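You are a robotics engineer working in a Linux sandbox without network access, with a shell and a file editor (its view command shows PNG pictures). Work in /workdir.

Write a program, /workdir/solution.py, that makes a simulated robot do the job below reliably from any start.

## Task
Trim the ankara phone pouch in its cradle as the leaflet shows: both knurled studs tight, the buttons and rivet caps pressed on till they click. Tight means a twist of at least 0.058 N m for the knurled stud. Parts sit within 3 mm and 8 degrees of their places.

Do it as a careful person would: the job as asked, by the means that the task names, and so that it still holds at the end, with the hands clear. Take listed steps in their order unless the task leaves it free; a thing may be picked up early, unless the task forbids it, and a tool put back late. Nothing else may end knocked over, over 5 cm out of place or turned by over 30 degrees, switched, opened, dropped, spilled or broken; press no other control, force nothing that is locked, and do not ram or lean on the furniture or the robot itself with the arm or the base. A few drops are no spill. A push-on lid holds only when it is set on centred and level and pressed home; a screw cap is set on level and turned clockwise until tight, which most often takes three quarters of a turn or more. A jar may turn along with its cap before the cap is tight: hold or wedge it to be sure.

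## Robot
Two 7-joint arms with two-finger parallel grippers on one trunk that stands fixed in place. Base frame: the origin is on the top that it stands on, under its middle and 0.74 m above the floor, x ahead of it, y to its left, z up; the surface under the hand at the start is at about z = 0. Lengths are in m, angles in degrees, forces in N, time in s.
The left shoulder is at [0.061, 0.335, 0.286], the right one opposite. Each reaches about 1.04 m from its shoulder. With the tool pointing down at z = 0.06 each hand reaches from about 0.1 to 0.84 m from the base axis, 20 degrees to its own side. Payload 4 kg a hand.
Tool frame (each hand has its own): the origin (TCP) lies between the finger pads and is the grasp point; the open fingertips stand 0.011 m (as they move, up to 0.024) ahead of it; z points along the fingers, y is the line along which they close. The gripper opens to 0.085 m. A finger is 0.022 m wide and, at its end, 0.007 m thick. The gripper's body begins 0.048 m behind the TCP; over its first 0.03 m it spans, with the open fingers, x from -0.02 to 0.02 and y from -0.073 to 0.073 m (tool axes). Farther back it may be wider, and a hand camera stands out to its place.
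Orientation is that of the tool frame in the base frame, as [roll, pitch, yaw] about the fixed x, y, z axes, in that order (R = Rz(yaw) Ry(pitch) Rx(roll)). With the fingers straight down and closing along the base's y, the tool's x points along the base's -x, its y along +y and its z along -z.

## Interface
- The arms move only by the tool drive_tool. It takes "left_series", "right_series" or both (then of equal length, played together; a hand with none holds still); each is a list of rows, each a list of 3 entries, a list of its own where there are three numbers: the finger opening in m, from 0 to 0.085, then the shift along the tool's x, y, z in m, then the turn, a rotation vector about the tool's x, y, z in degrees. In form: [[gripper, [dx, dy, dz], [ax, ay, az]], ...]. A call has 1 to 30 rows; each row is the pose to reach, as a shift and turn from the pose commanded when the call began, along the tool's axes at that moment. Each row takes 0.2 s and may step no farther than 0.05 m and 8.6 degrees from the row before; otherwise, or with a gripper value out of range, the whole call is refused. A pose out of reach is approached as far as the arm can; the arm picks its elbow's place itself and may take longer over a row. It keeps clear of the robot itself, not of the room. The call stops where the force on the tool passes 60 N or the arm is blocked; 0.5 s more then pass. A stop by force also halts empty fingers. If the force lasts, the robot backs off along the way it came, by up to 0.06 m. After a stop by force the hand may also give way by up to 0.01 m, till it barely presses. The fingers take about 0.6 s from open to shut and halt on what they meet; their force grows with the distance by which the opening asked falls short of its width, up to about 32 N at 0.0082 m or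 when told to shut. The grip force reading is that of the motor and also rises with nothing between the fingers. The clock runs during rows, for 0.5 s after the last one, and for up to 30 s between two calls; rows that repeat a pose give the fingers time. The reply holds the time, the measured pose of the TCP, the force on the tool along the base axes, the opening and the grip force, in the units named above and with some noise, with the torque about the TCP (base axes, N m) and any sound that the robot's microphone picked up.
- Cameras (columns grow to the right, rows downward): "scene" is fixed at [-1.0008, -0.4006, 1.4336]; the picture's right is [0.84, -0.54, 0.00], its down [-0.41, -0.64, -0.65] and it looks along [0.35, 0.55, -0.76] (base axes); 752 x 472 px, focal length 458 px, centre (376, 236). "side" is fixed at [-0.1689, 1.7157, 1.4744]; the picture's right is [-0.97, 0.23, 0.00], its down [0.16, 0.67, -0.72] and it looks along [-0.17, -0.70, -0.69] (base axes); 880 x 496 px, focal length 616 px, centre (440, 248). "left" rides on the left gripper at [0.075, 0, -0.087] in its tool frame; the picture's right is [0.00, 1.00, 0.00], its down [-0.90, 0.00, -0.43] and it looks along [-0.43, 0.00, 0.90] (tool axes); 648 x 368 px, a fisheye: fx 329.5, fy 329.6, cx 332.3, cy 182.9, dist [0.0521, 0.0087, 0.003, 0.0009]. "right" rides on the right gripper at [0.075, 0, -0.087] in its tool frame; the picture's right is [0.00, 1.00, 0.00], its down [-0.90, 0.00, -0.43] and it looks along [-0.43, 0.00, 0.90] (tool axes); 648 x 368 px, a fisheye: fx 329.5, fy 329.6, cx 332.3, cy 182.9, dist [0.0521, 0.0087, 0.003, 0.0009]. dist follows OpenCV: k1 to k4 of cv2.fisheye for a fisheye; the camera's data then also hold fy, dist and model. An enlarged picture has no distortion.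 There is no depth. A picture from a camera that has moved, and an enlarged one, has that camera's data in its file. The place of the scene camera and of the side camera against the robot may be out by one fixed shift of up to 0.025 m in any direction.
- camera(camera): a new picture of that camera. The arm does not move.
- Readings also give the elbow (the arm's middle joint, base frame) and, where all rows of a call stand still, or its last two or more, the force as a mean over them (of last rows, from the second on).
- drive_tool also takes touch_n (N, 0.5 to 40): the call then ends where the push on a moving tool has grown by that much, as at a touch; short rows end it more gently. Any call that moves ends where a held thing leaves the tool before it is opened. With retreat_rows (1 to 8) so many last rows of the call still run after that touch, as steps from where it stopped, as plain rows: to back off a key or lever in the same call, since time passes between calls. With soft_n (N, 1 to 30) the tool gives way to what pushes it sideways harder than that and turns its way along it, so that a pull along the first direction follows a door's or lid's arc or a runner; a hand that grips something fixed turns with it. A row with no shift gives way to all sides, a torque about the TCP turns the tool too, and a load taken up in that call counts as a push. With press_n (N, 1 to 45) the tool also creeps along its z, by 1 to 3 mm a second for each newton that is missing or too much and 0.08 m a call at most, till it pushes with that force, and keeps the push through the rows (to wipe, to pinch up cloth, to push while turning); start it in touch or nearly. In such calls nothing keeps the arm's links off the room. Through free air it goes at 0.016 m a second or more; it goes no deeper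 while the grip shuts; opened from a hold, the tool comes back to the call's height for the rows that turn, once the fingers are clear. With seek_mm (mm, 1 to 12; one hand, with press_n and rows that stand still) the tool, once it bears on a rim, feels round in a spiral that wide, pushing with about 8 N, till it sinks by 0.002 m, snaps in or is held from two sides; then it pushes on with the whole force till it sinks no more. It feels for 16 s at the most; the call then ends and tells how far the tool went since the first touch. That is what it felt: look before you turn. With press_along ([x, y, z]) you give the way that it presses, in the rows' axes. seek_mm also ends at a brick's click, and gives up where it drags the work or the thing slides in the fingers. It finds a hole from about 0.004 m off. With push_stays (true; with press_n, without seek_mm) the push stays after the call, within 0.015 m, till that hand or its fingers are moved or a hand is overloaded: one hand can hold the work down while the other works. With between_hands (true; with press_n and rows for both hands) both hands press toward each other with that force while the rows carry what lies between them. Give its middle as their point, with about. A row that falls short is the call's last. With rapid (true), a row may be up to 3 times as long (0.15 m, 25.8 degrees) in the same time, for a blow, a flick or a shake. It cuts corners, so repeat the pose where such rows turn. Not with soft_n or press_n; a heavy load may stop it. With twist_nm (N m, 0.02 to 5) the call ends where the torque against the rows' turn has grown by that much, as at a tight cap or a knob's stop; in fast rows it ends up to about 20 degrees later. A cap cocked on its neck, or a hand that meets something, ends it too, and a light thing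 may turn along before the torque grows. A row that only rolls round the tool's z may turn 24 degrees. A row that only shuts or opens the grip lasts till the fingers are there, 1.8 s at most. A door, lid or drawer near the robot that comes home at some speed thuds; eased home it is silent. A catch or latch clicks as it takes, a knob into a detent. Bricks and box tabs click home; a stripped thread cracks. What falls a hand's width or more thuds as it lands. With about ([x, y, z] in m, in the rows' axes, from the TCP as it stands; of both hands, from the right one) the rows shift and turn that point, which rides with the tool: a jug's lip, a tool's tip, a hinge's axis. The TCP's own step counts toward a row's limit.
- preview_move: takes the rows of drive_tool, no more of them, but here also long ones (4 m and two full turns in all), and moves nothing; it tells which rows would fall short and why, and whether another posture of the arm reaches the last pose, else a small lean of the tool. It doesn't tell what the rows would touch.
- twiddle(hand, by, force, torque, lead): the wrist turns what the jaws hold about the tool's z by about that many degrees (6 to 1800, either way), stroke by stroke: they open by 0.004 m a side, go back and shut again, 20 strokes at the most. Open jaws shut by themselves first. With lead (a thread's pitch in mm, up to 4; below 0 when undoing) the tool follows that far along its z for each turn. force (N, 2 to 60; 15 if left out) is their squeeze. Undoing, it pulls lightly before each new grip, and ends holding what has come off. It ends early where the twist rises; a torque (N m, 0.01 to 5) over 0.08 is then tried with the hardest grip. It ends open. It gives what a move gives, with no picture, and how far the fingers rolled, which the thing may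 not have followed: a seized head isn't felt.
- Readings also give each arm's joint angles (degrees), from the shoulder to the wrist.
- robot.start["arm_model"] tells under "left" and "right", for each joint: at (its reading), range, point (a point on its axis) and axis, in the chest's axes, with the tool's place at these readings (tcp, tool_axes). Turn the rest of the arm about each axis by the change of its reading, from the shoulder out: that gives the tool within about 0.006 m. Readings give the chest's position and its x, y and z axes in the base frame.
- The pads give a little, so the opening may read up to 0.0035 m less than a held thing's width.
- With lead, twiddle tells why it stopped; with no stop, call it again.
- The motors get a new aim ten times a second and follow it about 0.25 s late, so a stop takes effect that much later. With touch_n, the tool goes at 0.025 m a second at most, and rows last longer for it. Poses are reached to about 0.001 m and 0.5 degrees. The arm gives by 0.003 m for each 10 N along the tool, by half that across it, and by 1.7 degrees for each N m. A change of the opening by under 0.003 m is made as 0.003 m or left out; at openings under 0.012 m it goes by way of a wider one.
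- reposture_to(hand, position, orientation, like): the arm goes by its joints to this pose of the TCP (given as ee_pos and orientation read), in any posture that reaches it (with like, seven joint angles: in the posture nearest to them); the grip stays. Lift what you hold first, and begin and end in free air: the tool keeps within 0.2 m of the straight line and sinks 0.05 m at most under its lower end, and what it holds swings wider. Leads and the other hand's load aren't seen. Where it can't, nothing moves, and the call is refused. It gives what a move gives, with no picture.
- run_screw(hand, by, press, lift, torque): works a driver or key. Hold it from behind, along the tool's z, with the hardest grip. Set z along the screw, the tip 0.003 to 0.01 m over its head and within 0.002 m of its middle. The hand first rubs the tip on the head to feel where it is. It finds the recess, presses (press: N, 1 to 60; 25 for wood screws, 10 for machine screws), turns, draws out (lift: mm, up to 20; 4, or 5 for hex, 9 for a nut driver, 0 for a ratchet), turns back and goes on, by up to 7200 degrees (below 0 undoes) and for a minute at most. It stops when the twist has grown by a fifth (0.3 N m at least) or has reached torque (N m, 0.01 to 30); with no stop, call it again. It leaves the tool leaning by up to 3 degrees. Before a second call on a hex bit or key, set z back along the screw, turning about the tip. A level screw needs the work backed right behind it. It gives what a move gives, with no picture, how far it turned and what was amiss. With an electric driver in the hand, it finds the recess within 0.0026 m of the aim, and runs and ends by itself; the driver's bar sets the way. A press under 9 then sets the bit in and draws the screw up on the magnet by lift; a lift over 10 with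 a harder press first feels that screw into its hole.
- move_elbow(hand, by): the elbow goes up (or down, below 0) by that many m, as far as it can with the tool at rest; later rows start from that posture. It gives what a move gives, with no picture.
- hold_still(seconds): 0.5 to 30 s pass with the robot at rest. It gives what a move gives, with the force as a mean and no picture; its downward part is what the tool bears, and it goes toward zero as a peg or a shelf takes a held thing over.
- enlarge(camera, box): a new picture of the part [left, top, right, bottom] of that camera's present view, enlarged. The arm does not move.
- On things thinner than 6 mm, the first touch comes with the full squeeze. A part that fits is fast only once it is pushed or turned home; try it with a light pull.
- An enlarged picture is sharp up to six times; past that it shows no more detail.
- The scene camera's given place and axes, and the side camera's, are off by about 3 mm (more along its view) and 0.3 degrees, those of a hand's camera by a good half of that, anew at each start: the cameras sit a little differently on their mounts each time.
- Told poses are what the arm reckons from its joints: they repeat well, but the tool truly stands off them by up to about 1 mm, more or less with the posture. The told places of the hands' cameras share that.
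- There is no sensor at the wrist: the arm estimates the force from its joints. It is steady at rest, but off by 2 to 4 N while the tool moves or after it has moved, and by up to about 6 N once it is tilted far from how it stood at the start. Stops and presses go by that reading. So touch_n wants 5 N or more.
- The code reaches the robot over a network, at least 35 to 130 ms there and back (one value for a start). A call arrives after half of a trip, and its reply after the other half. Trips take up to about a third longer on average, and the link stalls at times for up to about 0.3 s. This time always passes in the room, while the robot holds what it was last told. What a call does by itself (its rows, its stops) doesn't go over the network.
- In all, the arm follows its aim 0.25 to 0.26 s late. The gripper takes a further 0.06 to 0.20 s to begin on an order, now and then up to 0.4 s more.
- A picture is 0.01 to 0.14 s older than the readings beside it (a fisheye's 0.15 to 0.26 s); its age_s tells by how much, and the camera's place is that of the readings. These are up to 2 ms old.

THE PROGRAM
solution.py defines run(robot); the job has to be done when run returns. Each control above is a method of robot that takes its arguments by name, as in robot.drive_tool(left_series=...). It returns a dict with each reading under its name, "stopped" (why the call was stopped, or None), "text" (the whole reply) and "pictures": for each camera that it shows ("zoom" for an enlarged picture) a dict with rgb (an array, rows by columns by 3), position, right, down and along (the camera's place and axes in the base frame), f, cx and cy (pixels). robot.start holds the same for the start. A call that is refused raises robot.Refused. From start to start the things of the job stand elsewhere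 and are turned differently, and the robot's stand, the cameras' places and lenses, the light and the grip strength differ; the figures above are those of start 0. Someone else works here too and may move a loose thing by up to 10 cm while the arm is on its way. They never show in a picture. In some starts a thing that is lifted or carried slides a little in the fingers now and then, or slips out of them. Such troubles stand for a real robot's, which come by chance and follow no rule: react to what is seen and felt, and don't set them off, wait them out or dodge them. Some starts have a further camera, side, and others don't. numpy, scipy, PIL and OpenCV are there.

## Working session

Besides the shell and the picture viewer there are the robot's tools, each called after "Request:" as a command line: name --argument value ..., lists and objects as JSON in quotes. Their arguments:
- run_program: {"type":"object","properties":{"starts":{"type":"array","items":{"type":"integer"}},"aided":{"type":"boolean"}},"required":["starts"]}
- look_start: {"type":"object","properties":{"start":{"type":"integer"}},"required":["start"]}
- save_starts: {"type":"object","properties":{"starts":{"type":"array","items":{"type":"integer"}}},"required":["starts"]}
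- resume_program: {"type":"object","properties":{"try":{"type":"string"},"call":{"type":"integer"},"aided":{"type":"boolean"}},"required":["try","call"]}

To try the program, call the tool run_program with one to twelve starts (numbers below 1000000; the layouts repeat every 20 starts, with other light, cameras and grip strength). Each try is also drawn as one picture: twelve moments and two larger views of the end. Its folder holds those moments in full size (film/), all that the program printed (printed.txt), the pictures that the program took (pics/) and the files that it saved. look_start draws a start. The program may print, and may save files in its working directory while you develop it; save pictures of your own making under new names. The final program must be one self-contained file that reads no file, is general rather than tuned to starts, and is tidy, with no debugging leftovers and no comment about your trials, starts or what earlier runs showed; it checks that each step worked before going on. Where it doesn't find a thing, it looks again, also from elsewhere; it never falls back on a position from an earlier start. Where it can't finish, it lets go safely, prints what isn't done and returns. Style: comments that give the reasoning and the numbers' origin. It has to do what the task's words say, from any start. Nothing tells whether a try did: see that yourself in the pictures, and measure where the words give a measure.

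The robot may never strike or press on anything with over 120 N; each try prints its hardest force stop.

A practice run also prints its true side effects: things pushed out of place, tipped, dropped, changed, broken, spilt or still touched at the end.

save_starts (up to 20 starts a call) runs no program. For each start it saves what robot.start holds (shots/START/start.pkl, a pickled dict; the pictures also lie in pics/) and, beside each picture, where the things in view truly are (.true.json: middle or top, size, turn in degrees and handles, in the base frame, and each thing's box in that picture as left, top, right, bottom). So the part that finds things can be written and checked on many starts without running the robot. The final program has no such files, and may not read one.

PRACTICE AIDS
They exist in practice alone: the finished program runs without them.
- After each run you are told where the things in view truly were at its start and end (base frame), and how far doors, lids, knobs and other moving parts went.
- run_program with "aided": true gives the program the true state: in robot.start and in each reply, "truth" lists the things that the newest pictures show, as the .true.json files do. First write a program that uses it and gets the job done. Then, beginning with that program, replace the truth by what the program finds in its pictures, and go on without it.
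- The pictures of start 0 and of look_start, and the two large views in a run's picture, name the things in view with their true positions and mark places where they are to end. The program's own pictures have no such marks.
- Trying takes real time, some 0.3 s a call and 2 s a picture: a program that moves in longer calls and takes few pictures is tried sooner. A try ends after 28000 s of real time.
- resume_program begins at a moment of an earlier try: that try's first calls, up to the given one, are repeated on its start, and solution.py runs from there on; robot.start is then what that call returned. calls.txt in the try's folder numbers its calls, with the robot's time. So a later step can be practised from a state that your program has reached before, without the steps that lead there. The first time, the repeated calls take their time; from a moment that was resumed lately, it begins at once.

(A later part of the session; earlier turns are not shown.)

```bash
cd /workdir; python3 -c "
import json,pickle,os
for i in range(20):
    s=pickle.load(open(f'shots/{i}/start.pkl','rb'))
    print('=====',i,list(s['pictures']),s['left_ee_pos'],s['left_orientation'],s['right_ee_pos'],s['right_orientation'],s['chest position'])
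    T={}
    for c in s['pictures']:
        d=json.load(open(f'shots/{i}/pics/000_{c}.true.json'))
        for t in d['things']:
            T[(t['name'],tuple(t['centre']))]=t
    for k,t in T.items():
        print('   ',t['name'],t['centre'],t['size'],t['yaw'],t['tilt'])
" > /tmp/all.txt; head -130 /tmp/all.txt; grep ===== /tmp/all.txt; grep 'work board' /tmp/all.txt; grep 'leaflet' /tmp/all.txt
```

```text
===== 0 ['scene', 'right', 'left', 'side'] [0.4574, 0.51, 0.3258] [180.0, 0.0, 180.0] [0.3739, 0.0405, 0.3312] [-180.0, 0.0, -180.0] [-0.0, -0.0002, 0.2858]
    dotted pocket band [0.377, 0.34, 0.019] [0.048, 0.09, 0.004] -90.0 0
    yellow closing tab [0.287, -0.041, 0.019] [0.068, 0.04, 0.004] -90.0 0
    strap loop [0.362, -0.024, 0.019] [0.066, 0.028, 0.004] -90.0 0
    strap loop [0.362, -0.119, 0.019] [0.066, 0.028, 0.004] -90.0 0
    knurled stud [0.439, 0.242, 0.015] [0.015, 0.015, 0.012] -71.0 0
    knurled stud [0.499, 0.212, 0.006] [0.015, 0.015, 0.012] 173.0 0
    rivet cap [0.407, 0.415, 0.021] [0.014, 0.014, 0.008] -90.0 0
    rivet cap [0.352, 0.415, 0.021] [0.014, 0.014, 0.008] -90.0 0
    large button [0.287, -0.115, 0.023] [0.027, 0.027, 0.011] -90.0 0
    green covered button [0.272, 0.36, 0.022] [0.021, 0.021, 0.01] -90.0 0
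    orange covered button [0.272, 0.415, 0.022] [0.021, 0.021, 0.01] -90.0 0
    white covered button [0.272, 0.305, 0.022] [0.021, 0.021, 0.01] -90.0 0
    stiffened phone pouch [0.302, 0.15, 0.025] [0.18, 0.1, 0.031] -90.0 0
    pouch work board [0.342, 0.15, 0.01] [0.64, 0.26, 0.02] -90.0 0
    pouch leaflet [0.624, 0.129, 0.133] [0.42, 0.193, 0.265] -89.0 0
    folded green pouch [0.26, 0.75, 0.009] [0.096, 0.046, 0.018] -86.0 0
===== 1 ['scene', 'right', 'left', 'side'] [0.4455, 0.5844, 0.2968] [-180.0, 0.0, 180.0] [0.4521, 0.0852, 0.2522] [180.0, 0.0, 180.0] [-0.0001, 0.0, 0.2858]
    dotted pocket band [0.377, 0.34, 0.019] [0.048, 0.09, 0.004] -90.0 0
    yellow closing tab [0.287, -0.041, 0.019] [0.068, 0.04, 0.004] -90.0 0
    strap loop [0.362, -0.024, 0.019] [0.066, 0.028, 0.004] -90.0 0
    strap loop [0.362, -0.119, 0.019] [0.066, 0.028, 0.004] -90.0 0
    knurled stud [0.221, -0.142, 0.015] [0.015, 0.015, 0.012] -71.0 0
    knurled stud [0.402, -0.137, 0.015] [0.015, 0.015, 0.012] 8.0 0
    rivet cap [0.407, 0.415, 0.021] [0.014, 0.014, 0.008] -90.0 0
    rivet cap [0.352, 0.415, 0.021] [0.014, 0.014, 0.008] -90.0 0
    large button [0.287, -0.115, 0.023] [0.027, 0.027, 0.011] -90.0 0
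    green covered button [0.272, 0.36, 0.022] [0.021, 0.021, 0.01] -90.0 0
    orange covered button [0.272, 0.415, 0.022] [0.021, 0.021, 0.01] -90.0 0
    white covered button [0.272, 0.305, 0.022] [0.021, 0.021, 0.01] -90.0 0
    pouch leaflet [0.61, 0.125, 0.133] [0.42, 0.193, 0.265] -86.0 0
    pouch work board [0.342, 0.15, 0.01] [0.64, 0.26, 0.02] -90.0 0
    stiffened phone pouch [0.302, 0.15, 0.025] [0.18, 0.1, 0.031] -90.0 0
    folded green pouch [0.26, 0.75, 0.009] [0.096, 0.046, 0.018] -86.0 0
===== 2 ['scene', 'right', 'left', 'side'] [0.4406, 0.6278, 0.3119] [180.0, 0.0, -179.9] [0.3759, 0.0132, 0.2946] [-180.0, 0.0, 180.0] [-0.0, 0.0, 0.2857]
    dotted pocket band [0.377, 0.34, 0.019] [0.048, 0.09, 0.004] -90.0 0
    yellow closing tab [0.287, -0.041, 0.019] [0.068, 0.04, 0.004] -90.0 0
    strap loop [0.362, -0.024, 0.019] [0.066, 0.028, 0.004] -90.0 0
    strap loop [0.362, -0.119, 0.019] [0.066, 0.028, 0.004] -90.0 0
    knurled stud [0.449, -0.135, 0.015] [0.015, 0.015, 0.012] -169.0 0
    knurled stud [0.418, -0.16, 0.015] [0.015, 0.015, 0.012] -165.0 0
    rivet cap [0.407, 0.415, 0.021] [0.014, 0.014, 0.008] -90.0 0
    rivet cap [0.352, 0.415, 0.021] [0.014, 0.014, 0.008] -90.0 0
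    large button [0.287, -0.115, 0.023] [0.027, 0.027, 0.011] -90.0 0
    green covered button [0.272, 0.36, 0.022] [0.021, 0.021, 0.01] -90.0 0
    orange covered button [0.272, 0.415, 0.022] [0.021, 0.021, 0.01] -90.0 0
    white covered button [0.272, 0.305, 0.022] [0.021, 0.021, 0.01] -90.0 0
    stiffened phone pouch [0.302, 0.15, 0.025] [0.18, 0.1, 0.031] -90.0 0
    pouch work board [0.342, 0.15, 0.01] [0.64, 0.26, 0.02] -90.0 0
    pouch leaflet [0.61, 0.159, 0.133] [0.42, 0.193, 0.265] -89.0 0
    folded green pouch [0.26, 0.75, 0.009] [0.096, 0.046, 0.018] -86.0 0
===== 3 ['scene', 'right', 'left', 'side'] [0.4252, 0.477, 0.3168] [180.0, 0.0, -179.9] [0.3693, 0.0715, 0.3238] [-179.9, 0.1, -180.0] [0.0001, -0.0, 0.286]
    dotted pocket band [0.377, 0.34, 0.019] [0.048, 0.09, 0.004] -90.0 0
    yellow closing tab [0.287, -0.041, 0.019] [0.068, 0.04, 0.004] -90.0 0
    strap loop [0.362, -0.024, 0.019] [0.066, 0.028, 0.004] -90.0 0
    strap loop [0.362, -0.119, 0.019] [0.066, 0.028, 0.004] -90.0 0
    knurled stud [0.227, 0.093, 0.015] [0.015, 0.015, 0.012] 78.0 0
    knurled stud [0.47, -0.208, 0.006] [0.015, 0.015, 0.012] -110.0 0
    rivet cap [0.407, 0.415, 0.021] [0.014, 0.014, 0.008] -90.0 0
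    rivet cap [0.352, 0.415, 0.021] [0.014, 0.014, 0.008] -90.0 0
    large button [0.287, -0.115, 0.023] [0.027, 0.027, 0.011] -90.0 0
    green covered button [0.272, 0.36, 0.022] [0.021, 0.021, 0.01] -90.0 0
    orange covered button [0.272, 0.415, 0.022] [0.021, 0.021, 0.01] -90.0 0
    white covered button [0.272, 0.305, 0.022] [0.021, 0.021, 0.01] -90.0 0
    stiffened phone pouch [0.302, 0.15, 0.025] [0.18, 0.1, 0.031] -90.0 0
    pouch work board [0.342, 0.15, 0.01] [0.64, 0.26, 0.02] -90.0 0
    pouch leaflet [0.602, 0.142, 0.133] [0.42, 0.193, 0.265] -94.0 0
    folded green pouch [0.26, 0.75, 0.009] [0.096, 0.046, 0.018] -86.0 0
===== 4 ['scene', 'right', 'left', 'side'] [0.3949, 0.5561, 0.3292] [-180.0, 0.1, 180.0] [0.3709, 0.0652, 0.2908] [179.7, -0.1, -180.0] [-0.0001, -0.0001, 0.2859]
    dotted pocket band [0.327, 0.39, 0.019] [0.048, 0.09, 0.004] -90.0 0
    yellow closing tab [0.237, 0.009, 0.019] [0.068, 0.04, 0.004] -90.0 0
    strap loop [0.312, 0.026, 0.019] [0.066, 0.028, 0.004] -90.0 0
    strap loop [0.312, -0.069, 0.019] [0.066, 0.028, 0.004] -90.0 0
    knurled stud [0.176, -0.193, 0.006] [0.015, 0.015, 0.012] 97.0 0
    knurled stud [0.146, 0.152, 0.006] [0.015, 0.015, 0.012] 167.0 0
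    rivet cap [0.357, 0.465, 0.021] [0.014, 0.014, 0.008] -90.0 0
    rivet cap [0.302, 0.465, 0.021] [0.014, 0.014, 0.008] -90.0 0
    large button [0.237, -0.065, 0.023] [0.027, 0.027, 0.011] -90.0 0
    green covered button [0.222, 0.41, 0.022] [0.021, 0.021, 0.01] -90.0 0
    orange covered button [0.222, 0.465, 0.022] [0.021, 0.021, 0.01] -90.0 0
    white covered button [0.222, 0.355, 0.022] [0.021, 0.021, 0.01] -90.0 0
    pouch leaflet [0.543, 0.251, 0.133] [0.42, 0.193, 0.265] -90.0 0
    pouch work board [0.292, 0.2, 0.01] [0.64, 0.26, 0.02] -90.0 0
    stiffened phone pouch [0.252, 0.2, 0.025] [0.18, 0.1, 0.031] -90.0 0
    folded green pouch [0.21, 0.8, 0.009] [0.096, 0.046, 0.018] -86.0 0
===== 5 ['scene', 'right', 'left', 'side'] [0.4757, 0.5595, 0.2886] [-180.0, 0.0, 179.8] [0.373, 0.0465, 0.2999] [-180.0, 0.0, 180.0] [0.0001, 0.0, 0.2858]
    dotted pocket band [0.377, 0.39, 0.019] [0.048, 0.09, 0.004] -90.0 0
    yellow closing tab [0.287, 0.009, 0.019] [0.068, 0.04, 0.004] -90.0 0
    strap loop [0.362, 0.026, 0.019] [0.066, 0.028, 0.004] -90.0 0
    strap loop [0.362, -0.069, 0.019] [0.066, 0.028, 0.004] -90.0 0
    knurled stud [0.134, 0.004, 0.006] [0.015, 0.015, 0.012] -68.0 0
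    knurled stud [0.409, -0.101, 0.015] [0.015, 0.015, 0.012] -65.0 0
    rivet cap [0.407, 0.465, 0.021] [0.014, 0.014, 0.008] -90.0 0
    rivet cap [0.352, 0.465, 0.021] [0.014, 0.014, 0.008] -90.0 0
    large button [0.287, -0.065, 0.023] [0.027, 0.027, 0.011] -90.0 0
    green covered button [0.272, 0.41, 0.022] [0.021, 0.021, 0.01] -90.0 0
    orange covered button [0.272, 0.465, 0.022] [0.021, 0.021, 0.01] -90.0 0
    white covered button [0.272, 0.355, 0.022] [0.021, 0.021, 0.01] -90.0 0
    stiffened phone pouch [0.302, 0.2, 0.025] [0.18, 0.1, 0.031] -90.0 0
    pouch work board [0.342, 0.2, 0.01] [0.64, 0.26, 0.02] -90.0 0
    pouch leaflet [0.609, 0.196, 0.133] [0.42, 0.193, 0.265] -92.0 0
    folded green pouch [0.26, 0.8, 0.009] [0.096, 0.046, 0.018] -86.0 0
===== 6 ['scene', 'right', 'left', 'side'] [0.4356, 0.451, 0.3429] [-180.0, 0.1, -180.0] [0.3757, 0.007, 0.3143] [-180.0, -0.1, -180.0] [0.0001, -0.0002, 0.2858]
    dotted pocket band [0.377, 0.34, 0.019] [0.048, 0.09, 0.004] -90.0 0
    yellow closing tab [0.287, -0.041, 0.019] [0.068, 0.04, 0.004] -90.0 0
    strap loop [0.362, -0.024, 0.019] [0.066, 0.028, 0.004] -90.0 0
    strap loop [0.362, -0.119, 0.019] [0.066, 0.028, 0.004] -90.0 0
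    knurled stud [0.412, 0.039, 0.015] [0.015, 0.015, 0.012] 61.0 0
    knurled stud [0.579, -0.099, 0.006] [0.015, 0.015, 0.012] -29.0 0
    rivet cap [0.407, 0.415, 0.021] [0.014, 0.014, 0.008] -90.0 0
    rivet cap [0.352, 0.415, 0.021] [0.014, 0.014, 0.008] -90.0 0
    large button [0.287, -0.115, 0.023] [0.027, 0.027, 0.011] -90.0 0
    green covered button [0.272, 0.36, 0.022] [0.021, 0.021, 0.01] -90.0 0
    orange covered button [0.272, 0.415, 0.022] [0.021, 0.021, 0.01] -90.0 0
    white covered button [0.272, 0.305, 0.022] [0.021, 0.021, 0.01] -90.0 0
    stiffened phone pouch [0.302, 0.15, 0.025] [0.18, 0.1, 0.031] -90.0 0
    pouch work board [0.342, 0.15, 0.01] [0.64, 0.26, 0.02] -90.0 0
    pouch leaflet [0.624, 0.192, 0.133] [0.42, 0.193, 0.265] -92.0 0
===== 7 ['scene', 'right', 'left', 'side'] [0.4344, 0.4526, 0.3091] [179.9, 0.1, 179.9] [0.4521, 0.0841, 0.2718] [180.0, 0.0, 180.0] [-0.0001, 0.0001, 0.2858]
    dotted pocket band [0.377, 0.44, 0.019] [0.048, 0.09, 0.004] -90.0 0
    yellow closing tab [0.287, 0.059, 0.019] [0.068, 0.04, 0.004] -90.0 0
    strap loop [0.362, 0.076, 0.019] [0.066, 0.028, 0.004] -90.0 0
    strap loop [0.362, -0.019, 0.019] [0.066, 0.028, 0.004] -90.0 0
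    knurled stud [0.403, -0.117, 0.006] [0.015, 0.015, 0.012] -88.0 0
    knurled stud [0.428, 0.113, 0.015] [0.015, 0.015, 0.012] 85.0 0
    rivet cap [0.407, 0.515, 0.021] [0.014, 0.014, 0.008] -90.0 0
    rivet cap [0.352, 0.515, 0.021] [0.014, 0.014, 0.008] -90.0 0
    large button [0.287, -0.015, 0.023] [0.027, 0.027, 0.011] -90.0 0
    green covered button [0.272, 0.46, 0.022] [0.021, 0.021, 0.01] -90.0 0
    orange covered button [0.272, 0.515, 0.022] [0.021, 0.021, 0.01] -90.0 0
===== 0 ['scene', 'right', 'left', 'side'] [0.4574, 0.51, 0.3258] [180.0, 0.0, 180.0] [0.3739, 0.0405, 0.3312] [-180.0, 0.0, -180.0] [-0.0, -0.0002, 0.2858]
===== 1 ['scene', 'right', 'left', 'side'] [0.4455, 0.5844, 0.2968] [-180.0, 0.0, 180.0] [0.4521, 0.0852, 0.2522] [180.0, 0.0, 180.0] [-0.0001, 0.0, 0.2858]
===== 2 ['scene', 'right', 'left', 'side'] [0.4406, 0.6278, 0.3119] [180.0, 0.0, -179.9] [0.3759, 0.0132, 0.2946] [-180.0, 0.0, 180.0] [-0.0, 0.0, 0.2857]
===== 3 ['scene', 'right', 'left', 'side'] [0.4252, 0.477, 0.3168] [180.0, 0.0, -179.9] [0.3693, 0.0715, 0.3238] [-179.9, 0.1, -180.0] [0.0001, -0.0, 0.286]
===== 4 ['scene', 'right', 'left', 'side'] [0.3949, 0.5561, 0.3292] [-180.0, 0.1, 180.0] [0.3709, 0.0652, 0.2908] [179.7, -0.1, -180.0] [-0.0001, -0.0001, 0.2859]
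===== 5 ['scene', 'right', 'left', 'side'] [0.4757, 0.5595, 0.2886] [-180.0, 0.0, 179.8] [0.373, 0.0465, 0.2999] [-180.0, 0.0, 180.0] [0.0001, 0.0, 0.2858]
===== 6 ['scene', 'right', 'left', 'side'] [0.4356, 0.451, 0.3429] [-180.0, 0.1, -180.0] [0.3757, 0.007, 0.3143] [-180.0, -0.1, -180.0] [0.0001, -0.0002, 0.2858]
===== 7 ['scene', 'right', 'left', 'side'] [0.4344, 0.4526, 0.3091] [179.9, 0.1, 179.9] [0.4521, 0.0841, 0.2718] [180.0, 0.0, 180.0] [-0.0001, 0.0001, 0.2858]
===== 8 ['scene', 'right', 'left', 'side'] [0.399, 0.5149, 0.3197] [-179.9, 0.0, -180.0] [0.3732, 0.0457, 0.2622] [-179.9, 0.0, -180.0] [-0.0001, -0.0001, 0.2857]
===== 9 ['scene', 'right', 'left', 'side'] [0.4708, 0.5197, 0.2555] [180.0, 0.0, -179.9] [0.373, 0.0495, 0.3276] [179.9, -0.1, 180.0] [-0.0001, 0.0001, 0.2859]
===== 10 ['scene', 'right', 'left', 'side'] [0.4061, 0.4772, 0.2734] [180.0, -0.1, 180.0] [0.3762, 0.0089, 0.3409] [179.9, 0.0, 180.0] [-0.0001, -0.0, 0.2858]
===== 11 ['scene', 'right', 'left', 'side'] [0.4109, 0.6304, 0.2778] [-180.0, 0.1, -180.0] [0.3763, 0.0233, 0.3387] [180.0, 0.1, 180.0] [-0.0002, 0.0, 0.2858]
===== 12 ['scene', 'right', 'left', 'side'] [0.4146, 0.5224, 0.2623] [180.0, 0.0, 180.0] [0.3745, 0.0346, 0.2948] [179.9, 0.0, -179.9] [-0.0001, -0.0001, 0.2859]
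===== 13 ['scene', 'right', 'left', 'side'] [0.3893, 0.5041, 0.3067] [180.0, 0.0, -179.9] [0.3699, 0.0702, 0.3592] [180.0, 0.0, -180.0] [0.0, -0.0001, 0.2859]
===== 14 ['scene', 'right', 'left', 'side'] [0.4415, 0.519, 0.2758] [-180.0, 0.1, -180.0] [0.3765, 0.0067, 0.3464] [179.9, 0.1, 180.0] [0.0001, 0.0, 0.2857]
===== 15 ['scene', 'right', 'left', 'side'] [0.4229, 0.4632, 0.3329] [-180.0, 0.0, 180.0] [0.3761, 0.0039, 0.3178] [180.0, 0.0, -180.0] [0.0, 0.0001, 0.2859]
===== 16 ['scene', 'right', 'left', 'side'] [0.4431, 0.5557, 0.3025] [180.0, 0.0, 179.9] [0.3747, 0.0321, 0.2992] [-180.0, 0.0, -180.0] [0.0001, -0.0002, 0.2858]
===== 17 ['scene', 'right', 'left', 'side'] [0.4536, 0.5134, 0.2515] [180.0, 0.0, -180.0] [0.375, 0.0364, 0.3407] [179.9, 0.1, 179.9] [-0.0002, -0.0002, 0.2857]
===== 18 ['scene', 'right', 'left', 'side'] [0.3819, 0.5375, 0.3526] [180.0, 0.0, -179.9] [0.3762, 0.0008, 0.2807] [-180.0, 0.0, -180.0] [0.0001, 0.0001, 0.2858]
===== 19 ['scene', 'right', 'left', 'side'] [0.4202, 0.624, 0.2614] [180.0, 0.0, 179.9] [0.3729, 0.0511, 0.2595] [180.0, 0.0, -179.9] [0.0, -0.0002, 0.2856]
    pouch work board [0.342, 0.15, 0.01] [0.64, 0.26, 0.02] -90.0 0
    pouch work board [0.342, 0.15, 0.01] [0.64, 0.26, 0.02] -90.0 0
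    pouch work board [0.342, 0.15, 0.01] [0.64, 0.26, 0.02] -90.0 0
    pouch work board [0.342, 0.15, 0.01] [0.64, 0.26, 0.02] -90.0 0
    pouch work board [0.292, 0.2, 0.01] [0.64, 0.26, 0.02] -90.0 0
    pouch work board [0.342, 0.2, 0.01] [0.64, 0.26, 0.02] -90.0 0
    pouch work board [0.342, 0.15, 0.01] [0.64, 0.26, 0.02] -90.0 0
    pouch work board [0.342, 0.25, 0.01] [0.64, 0.26, 0.02] -90.0 0
    pouch work board [0.342, 0.25, 0.01] [0.64, 0.26, 0.02] -90.0 0
    pouch work board [0.342, 0.25, 0.01] [0.64, 0.26, 0.02] -90.0 0
    pouch work board [0.342, 0.15, 0.01] [0.64, 0.26, 0.02] -90.0 0
    pouch work board [0.292, 0.15, 0.01] [0.64, 0.26, 0.02] -90.0 0
    pouch work board [0.342, 0.15, 0.01] [0.64, 0.26, 0.02] -90.0 0
    pouch work board [0.342, 0.15, 0.01] [0.64, 0.26, 0.02] -90.0 0
    pouch work board [0.342, 0.2, 0.01] [0.64, 0.26, 0.02] -90.0 0
    pouch work board [0.342, 0.2, 0.01] [0.64, 0.26, 0.02] -90.0 0
    pouch work board [0.342, 0.15, 0.01] [0.64, 0.26, 0.02] -90.0 0
    pouch work board [0.342, 0.2, 0.01] [0.64, 0.26, 0.02] -90.0 0
    pouch work board [0.342, 0.15, 0.01] [0.64, 0.26, 0.02] -90.0 0
    pouch work board [0.342, 0.15, 0.01] [0.64, 0.26, 0.02] -90.0 0
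    pouch leaflet [0.624, 0.129, 0.133] [0.42, 0.193, 0.265] -89.0 0
    pouch leaflet [0.61, 0.125, 0.133] [0.42, 0.193, 0.265] -86.0 0
    pouch leaflet [0.61, 0.159, 0.133] [0.42, 0.193, 0.265] -89.0 0
    pouch leaflet [0.602, 0.142, 0.133] [0.42, 0.193, 0.265] -94.0 0
    pouch leaflet [0.543, 0.251, 0.133] [0.42, 0.193, 0.265] -90.0 0
    pouch leaflet [0.609, 0.196, 0.133] [0.42, 0.193, 0.265] -92.0 0
    pouch leaflet [0.624, 0.192, 0.133] [0.42, 0.193, 0.265] -92.0 0
    pouch leaflet [0.608, 0.258, 0.133] [0.42, 0.193, 0.265] -92.0 0
    pouch leaflet [0.598, 0.34, 0.133] [0.42, 0.193, 0.265] -88.0 0
    pouch leaflet [0.605, 0.296, 0.133] [0.42, 0.193, 0.265] -92.0 0
    pouch leaflet [0.6, 0.199, 0.133] [0.42, 0.193, 0.265] -88.0 0
    pouch leaflet [0.565, 0.15, 0.133] [0.42, 0.193, 0.265] -90.0 0
    pouch leaflet [0.615, 0.16, 0.133] [0.42, 0.193, 0.265] -91.0 0
    pouch leaflet [0.61, 0.123, 0.133] [0.42, 0.193, 0.265] -84.0 0
    pouch leaflet [0.609, 0.28, 0.133] [0.42, 0.193, 0.265] -88.0 0
    pouch leaflet [0.61, 0.234, 0.133] [0.42, 0.193, 0.265] -86.0 0
    pouch leaflet [0.609, 0.076, 0.133] [0.42, 0.193, 0.265] -89.0 0
    pouch leaflet [0.615, 0.2, 0.133] [0.42, 0.193, 0.265] -90.0 0
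    pouch leaflet [0.613, 0.078, 0.133] [0.42, 0.193, 0.265] -87.0 0
    pouch leaflet [0.611, 0.104, 0.133] [0.42, 0.193, 0.265] -96.0 0
```

```bash
cd /workdir; mkdir -p view; python3 -c "
from PIL import Image
for c in ['right','left']:
    W=Image.new('RGB',(648*3,368*4))
    for i in range(12):
        W.paste(Image.open(f'shots/{i}/pics/000_{c}.png'),((i%3)*648,(i//3)*368))
    W.save(f'view/m_{c}.png')
"
```

```text
(no output)
```

View /workdir/view/m_right.png

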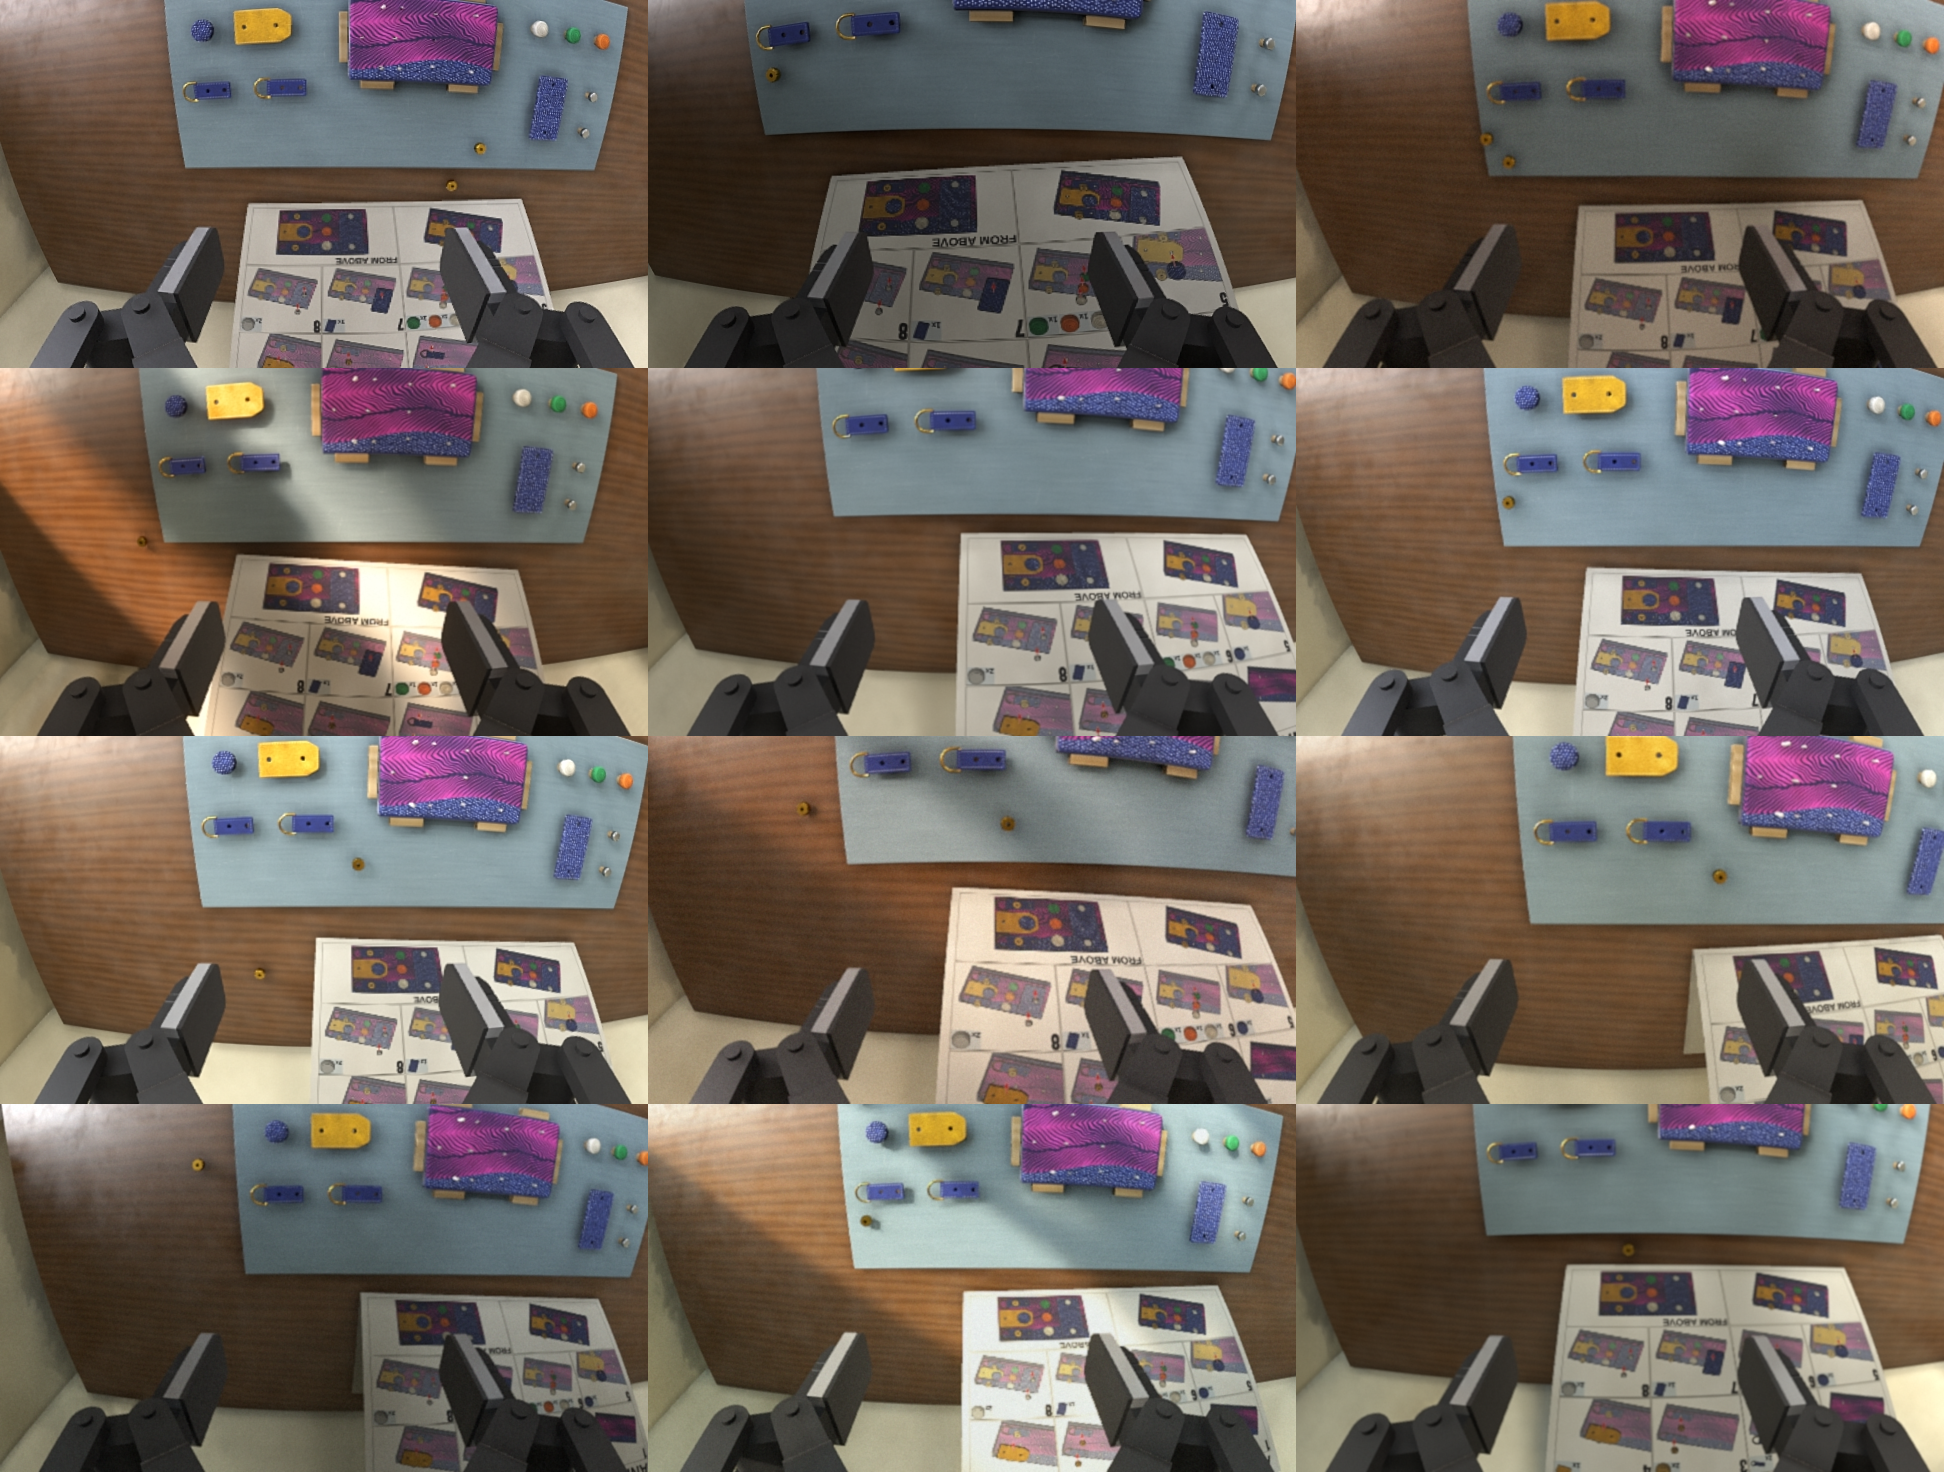

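```bash
cd /workdir; grep -E '=====|knurled|work board' /tmp/all.txt | cut -c1-70 | awk '{printf "%s | ", $0} /work board/{print ""}' | sed 's/\[0.015, 0.015, 0.012\]//g; s/\[.scene.*side.\] \[[^|]*//; s/knurled stud//g'; cut -d'[' -f1 /tmp/all.txt | grep -v ==== | sort | uniq -c
```

```text
===== 0 |      [0.439, 0.242, 0.015]  -71.0 0 |      [0.499, 0.212, 0.006]  173.0 0 |     pouch work board [0.342, 0.15, 0.01] [0.64, 0.26, 0.02] -90.0 0 | 
===== 1 |      [0.221, -0.142, 0.015]  -71.0 0 |      [0.402, -0.137, 0.015]  8.0 0 |     pouch work board [0.342, 0.15, 0.01] [0.64, 0.26, 0.02] -90.0 0 | 
===== 2 |      [0.449, -0.135, 0.015]  -169.0 0 |      [0.418, -0.16, 0.015]  -165.0 0 |     pouch work board [0.342, 0.15, 0.01] [0.64, 0.26, 0.02] -90.0 0 | 
===== 3 |      [0.227, 0.093, 0.015]  78.0 0 |      [0.47, -0.208, 0.006]  -110.0 0 |     pouch work board [0.342, 0.15, 0.01] [0.64, 0.26, 0.02] -90.0 0 | 
===== 4 |      [0.176, -0.193, 0.006]  97.0 0 |      [0.146, 0.152, 0.006]  167.0 0 |     pouch work board [0.292, 0.2, 0.01] [0.64, 0.26, 0.02] -90.0 0 | 
===== 5 |      [0.134, 0.004, 0.006]  -68.0 0 |      [0.409, -0.101, 0.015]  -65.0 0 |     pouch work board [0.342, 0.2, 0.01] [0.64, 0.26, 0.02] -90.0 0 | 
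===== 6 |      [0.412, 0.039, 0.015]  61.0 0 |      [0.579, -0.099, 0.006]  -29.0 0 |     pouch work board [0.342, 0.15, 0.01] [0.64, 0.26, 0.02] -90.0 0 | 
===== 7 |      [0.403, -0.117, 0.006]  -88.0 0 |      [0.428, 0.113, 0.015]  85.0 0 |     pouch work board [0.342, 0.25, 0.01] [0.64, 0.26, 0.02] -90.0 0 | 
===== 8 |      [0.41, 0.145, 0.015]  -8.0 0 |      [0.184, 0.033, 0.006]  -14.0 0 |     pouch work board [0.342, 0.25, 0.01] [0.64, 0.26, 0.02] -90.0 0 | 
===== 9 |      [0.321, -0.119, 0.006]  -83.0 0 |      [0.234, -0.017, 0.015]  10.0 0 |     pouch work board [0.342, 0.25, 0.01] [0.64, 0.26, 0.02] -90.0 0 | 
===== 10 |      [0.4, -0.14, 0.015]  -103.0 0 |      [0.241, -0.138, 0.015]  -63.0 0 |     pouch work board [0.342, 0.15, 0.01] [0.64, 0.26, 0.02] -90.0 0 | 
===== 11 |      [0.445, 0.025, 0.006]  -28.0 0 |      [0.11, -0.017, 0.006]  -147.0 0 |     pouch work board [0.292, 0.15, 0.01] [0.64, 0.26, 0.02] -90.0 0 | 
===== 12 |      [0.491, 0.213, 0.006]  -5.0 0 |      [0.164, -0.097, 0.006]  -80.0 0 |     pouch work board [0.342, 0.15, 0.01] [0.64, 0.26, 0.02] -90.0 0 | 
===== 13 |      [0.406, -0.158, 0.015]  53.0 0 |      [0.229, -0.075, 0.015]  32.0 0 |     pouch work board [0.342, 0.15, 0.01] [0.64, 0.26, 0.02] -90.0 0 | 
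===== 14 |      [0.214, 0.247, 0.015]  -151.0 0 |      [0.249, -0.097, 0.015]  -35.0 0 |     pouch work board [0.342, 0.2, 0.01] [0.64, 0.26, 0.02] -90.0 0 | 
===== 15 |      [0.186, -0.045, 0.006]  -70.0 18 |      [0.425, 0.105, 0.015]  -157.0 0 |     pouch work board [0.342, 0.2, 0.01] [0.64, 0.26, 0.02] -90.0 0 | 
===== 16 |      [0.25, -0.148, 0.015]  -41.0 0 |      [0.437, -0.034, 0.015]  -41.0 0 |     pouch work board [0.342, 0.15, 0.01] [0.64, 0.26, 0.02] -90.0 0 | 
===== 17 |      [0.421, 0.102, 0.015]  44.0 0 |      [0.494, 0.134, 0.006]  81.0 0 |     pouch work board [0.342, 0.2, 0.01] [0.64, 0.26, 0.02] -90.0 0 | 
===== 18 |      [0.217, -0.006, 0.015]  -33.0 0 |      [0.109, -0.002, 0.006]  44.0 0 |     pouch work board [0.342, 0.15, 0.01] [0.64, 0.26, 0.02] -90.0 0 | 
===== 19 |      [0.365, 0.281, 0.015]  -85.0 0 |      [0.224, -0.039, 0.015]  -113.0 0 |     pouch work board [0.342, 0.15, 0.01] [0.64, 0.26, 0.02] -90.0 0 | 
     20     dotted pocket band 
     15     folded green pouch 
     20     green covered button 
     40     knurled stud 
     20     large button 
     20     orange covered button 
     20     pouch leaflet 
     20     pouch work board 
     40     rivet cap 
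     20     stiffened phone pouch 
     40     strap loop 
     20     white covered button 
     20     yellow closing tab 
```

```bash
cd /workdir; mkdir -p dev; cat > dev/base.py <<'EOF'
import math, json, pickle
import numpy as np
import cv2
from scipy.spatial.transform import Rotation as Rot

def R_of(rpy):
    return Rot.from_euler('xyz', rpy, degrees=True).as_matrix()
DOWN = R_of([180, 0, 180])
def Rz(a): return Rot.from_euler('z', a, degrees=True).as_matrix()
def Ry(a): return Rot.from_euler('y', a, degrees=True).as_matrix()
def Rx(a): return Rot.from_euler('x', a, degrees=True).as_matrix()

class Arm:
    def __init__(s, robot, side):
        s.robot, s.side = robot, side
        st = robot.start
        s.p = np.array(st[side+'_ee_pos']); s.R = R_of(st[side+'_orientation']); s.g = min(0.085, st[side+'_finger_gap'])
        s.last = st
    def rows(s, p, R, g, step=0.04, astep=8.0, n=None):
        d = s.R.T @ (p - s.p)
        rv = Rot.from_matrix(s.R.T @ R).as_rotvec(degrees=True)
        if n is None: n = max(1, math.ceil(np.linalg.norm(d)/step), math.ceil(np.linalg.norm(rv)/astep))
        return [[g, list(map(float, d*k/n)), list(map(float, rv*k/n))] for k in range(1, n+1)]
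    def go(s, p, R=None, g=None, step=0.04, hold=0, **kw):
        p = np.array(p, float); R = s.R if R is None else R; g = s.g if g is None else g
        rows = s.rows(p, R, g, step)
        while len(rows) + hold > 30:
            k = 24/len(rows)
            s.go(s.p + (p-s.p)*k, s.R @ Rot.from_rotvec(Rot.from_matrix(s.R.T@R).as_rotvec()*k).as_matrix(), g, step)
            rows = s.rows(p, R, g, step)
        rows += [rows[-1]]*hold
        r = s.robot.drive_tool(**{s.side+'_series': rows}, **kw)
        s.p, s.R, s.g, s.last = p, R, g, r
        return r
    def show(s, r=None):
        r = r or s.last
        k = s.side
        print(r['t'], r[k+'_ee_pos'], r[k+'_orientation'], 'F', r[k+'_wrist_force'], 'M', r[k+'_moment'], 'gap', r[k+'_finger_gap'], r[k+'_grasp_force'], 'q', r[k+'_joint angles'], r['stopped'])
EOF
cat dev/base.py > solution.py; cat >> solution.py <<'EOF'

def run(robot):
    L, Rr = Arm(robot,'left'), Arm(robot,'right')
    r = Rr.go([0.30,0.13,0.33]); print(r['text']); print(r.keys(), r['pictures'].keys())
    # look at leaflet
    r = Rr.go([0.33,0.13,0.30], Ry(-35)@DOWN); Rr.show()
    r = robot.camera(camera='right'); print(r['text'])
    for box in [[130,0,530,227],[180,0,340,100],[320,0,480,100],[180,70,340,170],[320,70,480,170],[180,140,340,240],[320,140,480,240]]:
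        r = robot.enlarge(camera='right', box=box)
    print(r['text']); print({k:(v if k!='rgb' else v.shape) for k,v in r['pictures']['zoom'].items()})
    r = Rr.go([0.36,0.15,0.16], DOWN); Rr.show()
    robot.camera(camera='right')
    r = Rr.go([0.30,0.15,0.12], DOWN); Rr.show()
    robot.camera(camera='right')
    r = robot.enlarge(camera='right', box=[130,0,530,227])
    r = Rr.go([0.33,-0.07,0.12], DOWN); Rr.show()
    robot.camera(camera='right')
    r = robot.enlarge(camera='right', box=[130,0,530,227])
    r = L.go([0.33,0.36,0.12], DOWN); L.show()
    robot.camera(camera='left')
    r = robot.enlarge(camera='left', box=[130,0,530,227])
EOF
```

```text
(no output)
```

Request:
run_program --starts '[0]' --aided true

```text
start 0: the program ran to its end; ended at 12 s after 21 calls; force stops 0; side effects: none; picture: runs/002_start0/film.png
truly, at the start (base frame, m): dotted pocket band middle [0.377, 0.34, 0.019], turned -90.0 degrees; yellow closing tab middle [0.287, -0.041, 0.019], turned -90.0 degrees; strap loop middle [0.362, -0.024, 0.019], turned -90.0 degrees; strap loop middle [0.362, -0.119, 0.019], turned -90.0 degrees; knurled stud middle [0.439, 0.242, 0.015], turned -71.0 degrees; knurled stud middle [0.499, 0.212, 0.006], turned 173.0 degrees; rivet cap middle [0.407, 0.415, 0.021], turned -90.0 degrees; rivet cap middle [0.352, 0.415, 0.021], turned -90.0 degrees; large button middle [0.287, -0.115, 0.023], turned -90.0 degrees; green covered button middle [0.272, 0.36, 0.022], turned -90.0 degrees; orange covered button middle [0.272, 0.415, 0.022], turned -90.0 degrees; white covered button middle [0.272, 0.305, 0.022], turned -90.0 degrees; stiffened phone pouch middle [0.302, 0.15, 0.025], turned -90.0 degrees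; pouch work board middle [0.342, 0.15, 0.01], turned -90.0 degrees; pouch leaflet middle [0.624, 0.129, 0.133], turned -89.0 degrees; folded green pouch middle [0.26, 0.75, 0.009], turned -86.0 degrees
truly, at the end (base frame, m): dotted pocket band middle [0.377, 0.34, 0.019], turned -90.0 degrees; yellow closing tab middle [0.287, -0.041, 0.019], turned -90.0 degrees; strap loop middle [0.362, -0.024, 0.019], turned -90.0 degrees; strap loop middle [0.362, -0.119, 0.019], turned -90.0 degrees; knurled stud middle [0.439, 0.242, 0.015], turned -71.0 degrees; knurled stud middle [0.499, 0.212, 0.006], turned 173.0 degrees; rivet cap middle [0.407, 0.415, 0.021], turned -90.0 degrees; rivet cap middle [0.352, 0.415, 0.021], turned -90.0 degrees; large button middle [0.287, -0.115, 0.023], turned -90.0 degrees; green covered button middle [0.272, 0.36, 0.022], turned -90.0 degrees; orange covered button middle [0.272, 0.415, 0.022], turned -90.0 degrees; white covered button middle [0.272, 0.305, 0.022], turned -90.0 degrees; stiffened phone pouch middle [0.302, 0.15, 0.025], turned -90.0 degrees; pouch work board middle [0.342, 0.15, 0.01], turned -90.0 degrees; pouch leaflet middle [0.624, 0.129, 0.133], turned -89.0 degrees; folded orange pouch middle [0.16, 0.715, 0.009], turned -96.0 degrees
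t: 1.9
left_ee_pos: [0.4574, 0.51, 0.3258]
left_orientation: [180.0, 0.0, 180.0]
left_wrist_force: [0.0, 0.0, 0.0]
left_moment: [0.01, -0.01, -0.01]
left_finger_gap: 0.0852
left_grasp_force: 0.2
left_joint angles: [6.3, 20.3, 44.8, 83.2, -14.3, 82.2, -141.4]
left_elbow: [0.2101, 0.321, 0.6789]
right_ee_pos: [0.3008, 0.13, 0.3305]
right_orientation: [-180.0, 0.0, -180.0]
right_wrist_force: [1.3, 0.7, -3.0]
right_moment: [-0.12, 0.08, -0.07]
right_finger_gap: 0.0852
right_grasp_force: 0.1
right_joint angles: [60.4, 29.3, -3.3, 63.2, 1.6, 87.6, 116.6]
right_elbow: [0.1661, -0.1542, 0.6528]
right joints allow a turn about the tool's z of: [320.0, -70.0]
chest position: [-0.0, -0.0002, 0.2858]
chest axes: [[1.0, 0.0, 0.0], [0.0, 1.0, 0.0], [0.0, 0.0, 1.0]]
dict_keys(['stopped', 'text', 't', 'left_ee_pos', 'left_orientation', 'left_wrist_force', 'left_moment', 'left_finger_gap', 'left_grasp_force', 'left_joint angles', 'left_elbow', 'right_ee_pos', 'right_orientation', 'right_wrist_force', 'right_moment', 'right_finger_gap', 'right_grasp_force', 'right_joint angles', 'right_elbow', "right joints allow a turn about the tool's z of", 'chest position', 'chest axes', 'truth', 'pictures']) dict_keys([])
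4.2 [0.3296, 0.13, 0.2992] [-179.9, 35.0, 180.0] F [0.0, 0.4, -0.1] M [-0.02, 0.06, -0.13] gap 0.0852 0.0 q [83.3, 24.8, 7.1, 86.7, 34.8, 64.6, 88.8] None
taken
3.80 times; it has an f, cx and cy of its own
{'position': array([0.2179, 0.1303, 0.3285]), 'right': array([ 0.0011,  1.    , -0.0017]), 'down': array([0.4929, 0.0009, 0.8701]), 'along': array([ 0.8701, -0.0017, -0.4929]), 'f': 1253.6, 'cx': 46.9, 'cy': 294.4, 'age_s': 0.19, 'rgb': (648, 648, 3)}
6.3 [0.36, 0.1504, 0.1599] [179.7, -0.1, -180.0] F [0.3, -0.4, -0.5] M [0.08, 0.04, -0.13] gap 0.0852 0.1 q [53.9, 42.1, -7.3, 72.7, 5.1, 65.4, 118.5] None
7.4 [0.2999, 0.15, 0.1202] [179.7, 0.2, 179.9] F [-0.6, 1.4, -0.4] M [-0.18, -0.14, -0.06] gap 0.0852 0.1 q [59.8, 40.9, -6.1, 83.1, 4.9, 55.8, 112.8] None
9.4 [0.3303, -0.0705, 0.1203] [179.8, 0.0, -180.0] F [0.3, 0.4, -2.8] M [0.03, 0.03, -0.16] gap 0.0852 0.0 q [37.4, 24.4, -8.1, 115.6, 5.0, 40.2, 131.4] None
11.8 [0.33, 0.3602, 0.1195] [179.9, 0.0, 180.0] F [2.5, 0.7, 1.8] M [-0.12, 0.2, -0.15] gap 0.0852 0.0 q [24.7, 15.7, 38.0, 134.4, -17.2, 34.2, -153.5] None
```

```bash
cd /workdir; ls runs/002_start0 runs/002_start0/pics; cat runs/002_start0/calls.txt | cut -c1-200
```

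```text
runs/002_start0:
calls.txt
film
film.png
pics
printed.txt
solution.py

runs/002_start0/pics:
000_left.json
000_left.png
000_right.json
000_right.png
000_scene.json
000_scene.png
000_side.json
000_side.png
003_right.json
003_right.png
004_zoom.json
004_zoom.png
005_zoom.json
005_zoom.png
006_zoom.json
006_zoom.png
007_zoom.json
007_zoom.png
008_zoom.json
008_zoom.png
009_zoom.json
009_zoom.png
010_zoom.json
010_zoom.png
013_right.json
013_right.png
015_right.json
015_right.png
016_zoom.json
016_zoom.png
018_right.json
018_right.png
019_zoom.json
019_zoom.png
022_left.json
022_left.png
023_zoom.json
023_zoom.png
1 1.9 s drive_tool
2 4.2 s drive_tool
3 4.3 s camera
4 4.4 s enlarge
5 4.4 s enlarge
6 4.5 s enlarge
7 4.6 s enlarge
8 4.6 s enlarge
9 4.7 s enlarge
10 4.8 s enlarge
11 6.3 s drive_tool
12 6.4 s camera
13 7.4 s drive_tool
14 7.4 s camera
15 7.5 s enlarge
16 9.4 s drive_tool
17 9.5 s camera
18 9.5 s enlarge
19 11.8 s drive_tool
20 11.9 s camera
21 12.0 s enlarge
```

```bash
cd /workdir; python3 -c "
from PIL import Image
d='runs/002_start0/pics/'
ims=[Image.open(d+f).rotate(180) for f in ['003_right.png','004_zoom.png']]
print([i.size for i in ims])
W=Image.new('RGB',(1300,650))
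W.paste(ims[0],(0,0));W.paste(ims[1],(650,0));W.save('view/a.png')
"
```

```text
[(648, 368), (648, 648)]
```

View /workdir/view/a.png

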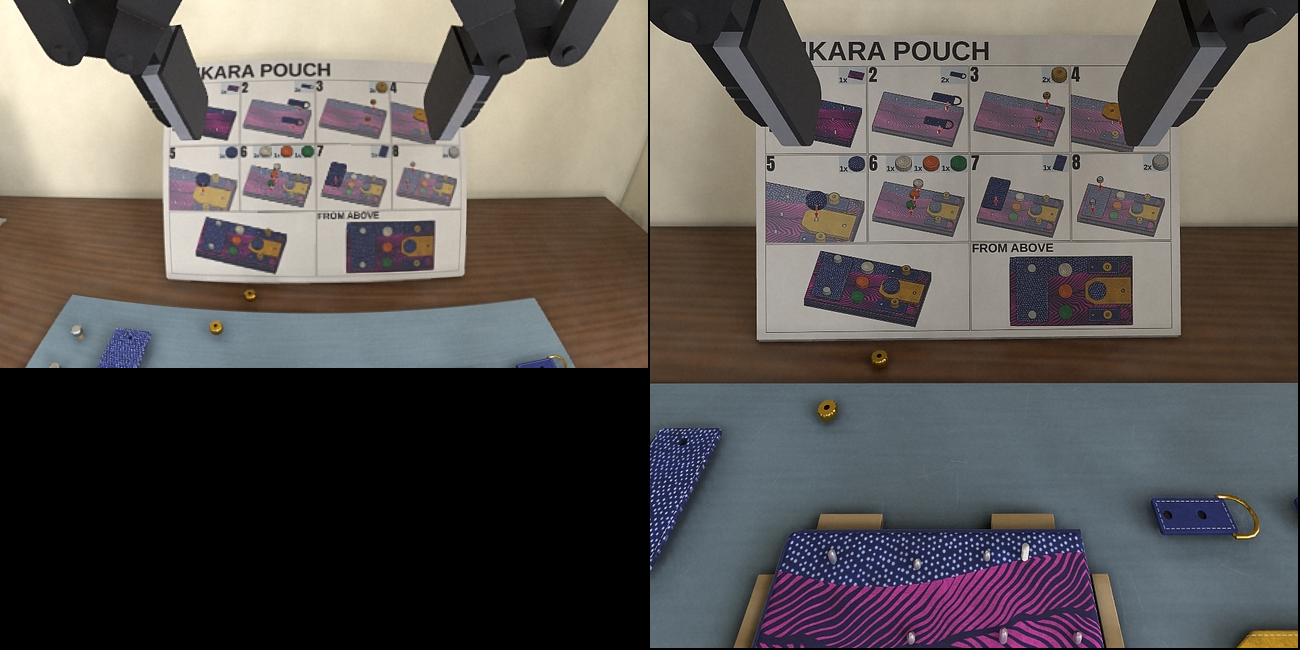

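```bash
cd /workdir; python3 -c "
from PIL import Image
d='runs/002_start0/pics/'
ims=[Image.open(d+f'{i:03d}_zoom.png').rotate(180) for i in [10,9,8,7]]
print([i.size for i in ims])
W=Image.new('RGB',(1300,1300))
for k,i in enumerate(ims): W.paste(i,((k%2)*650,(k//2)*650))
W.save('view/a.png')
ims=[Image.open(d+f).rotate(180) for f in ['016_zoom.png','019_zoom.png','023_zoom.png','015_right.png']]
W=Image.new('RGB',(1300,1300))
for k,i in enumerate(ims): W.paste(i,((k%2)*650,(k//2)*650))
W.save('view/b.png')
"
```

```text
[(648, 648), (648, 648), (648, 648), (648, 648)]
```

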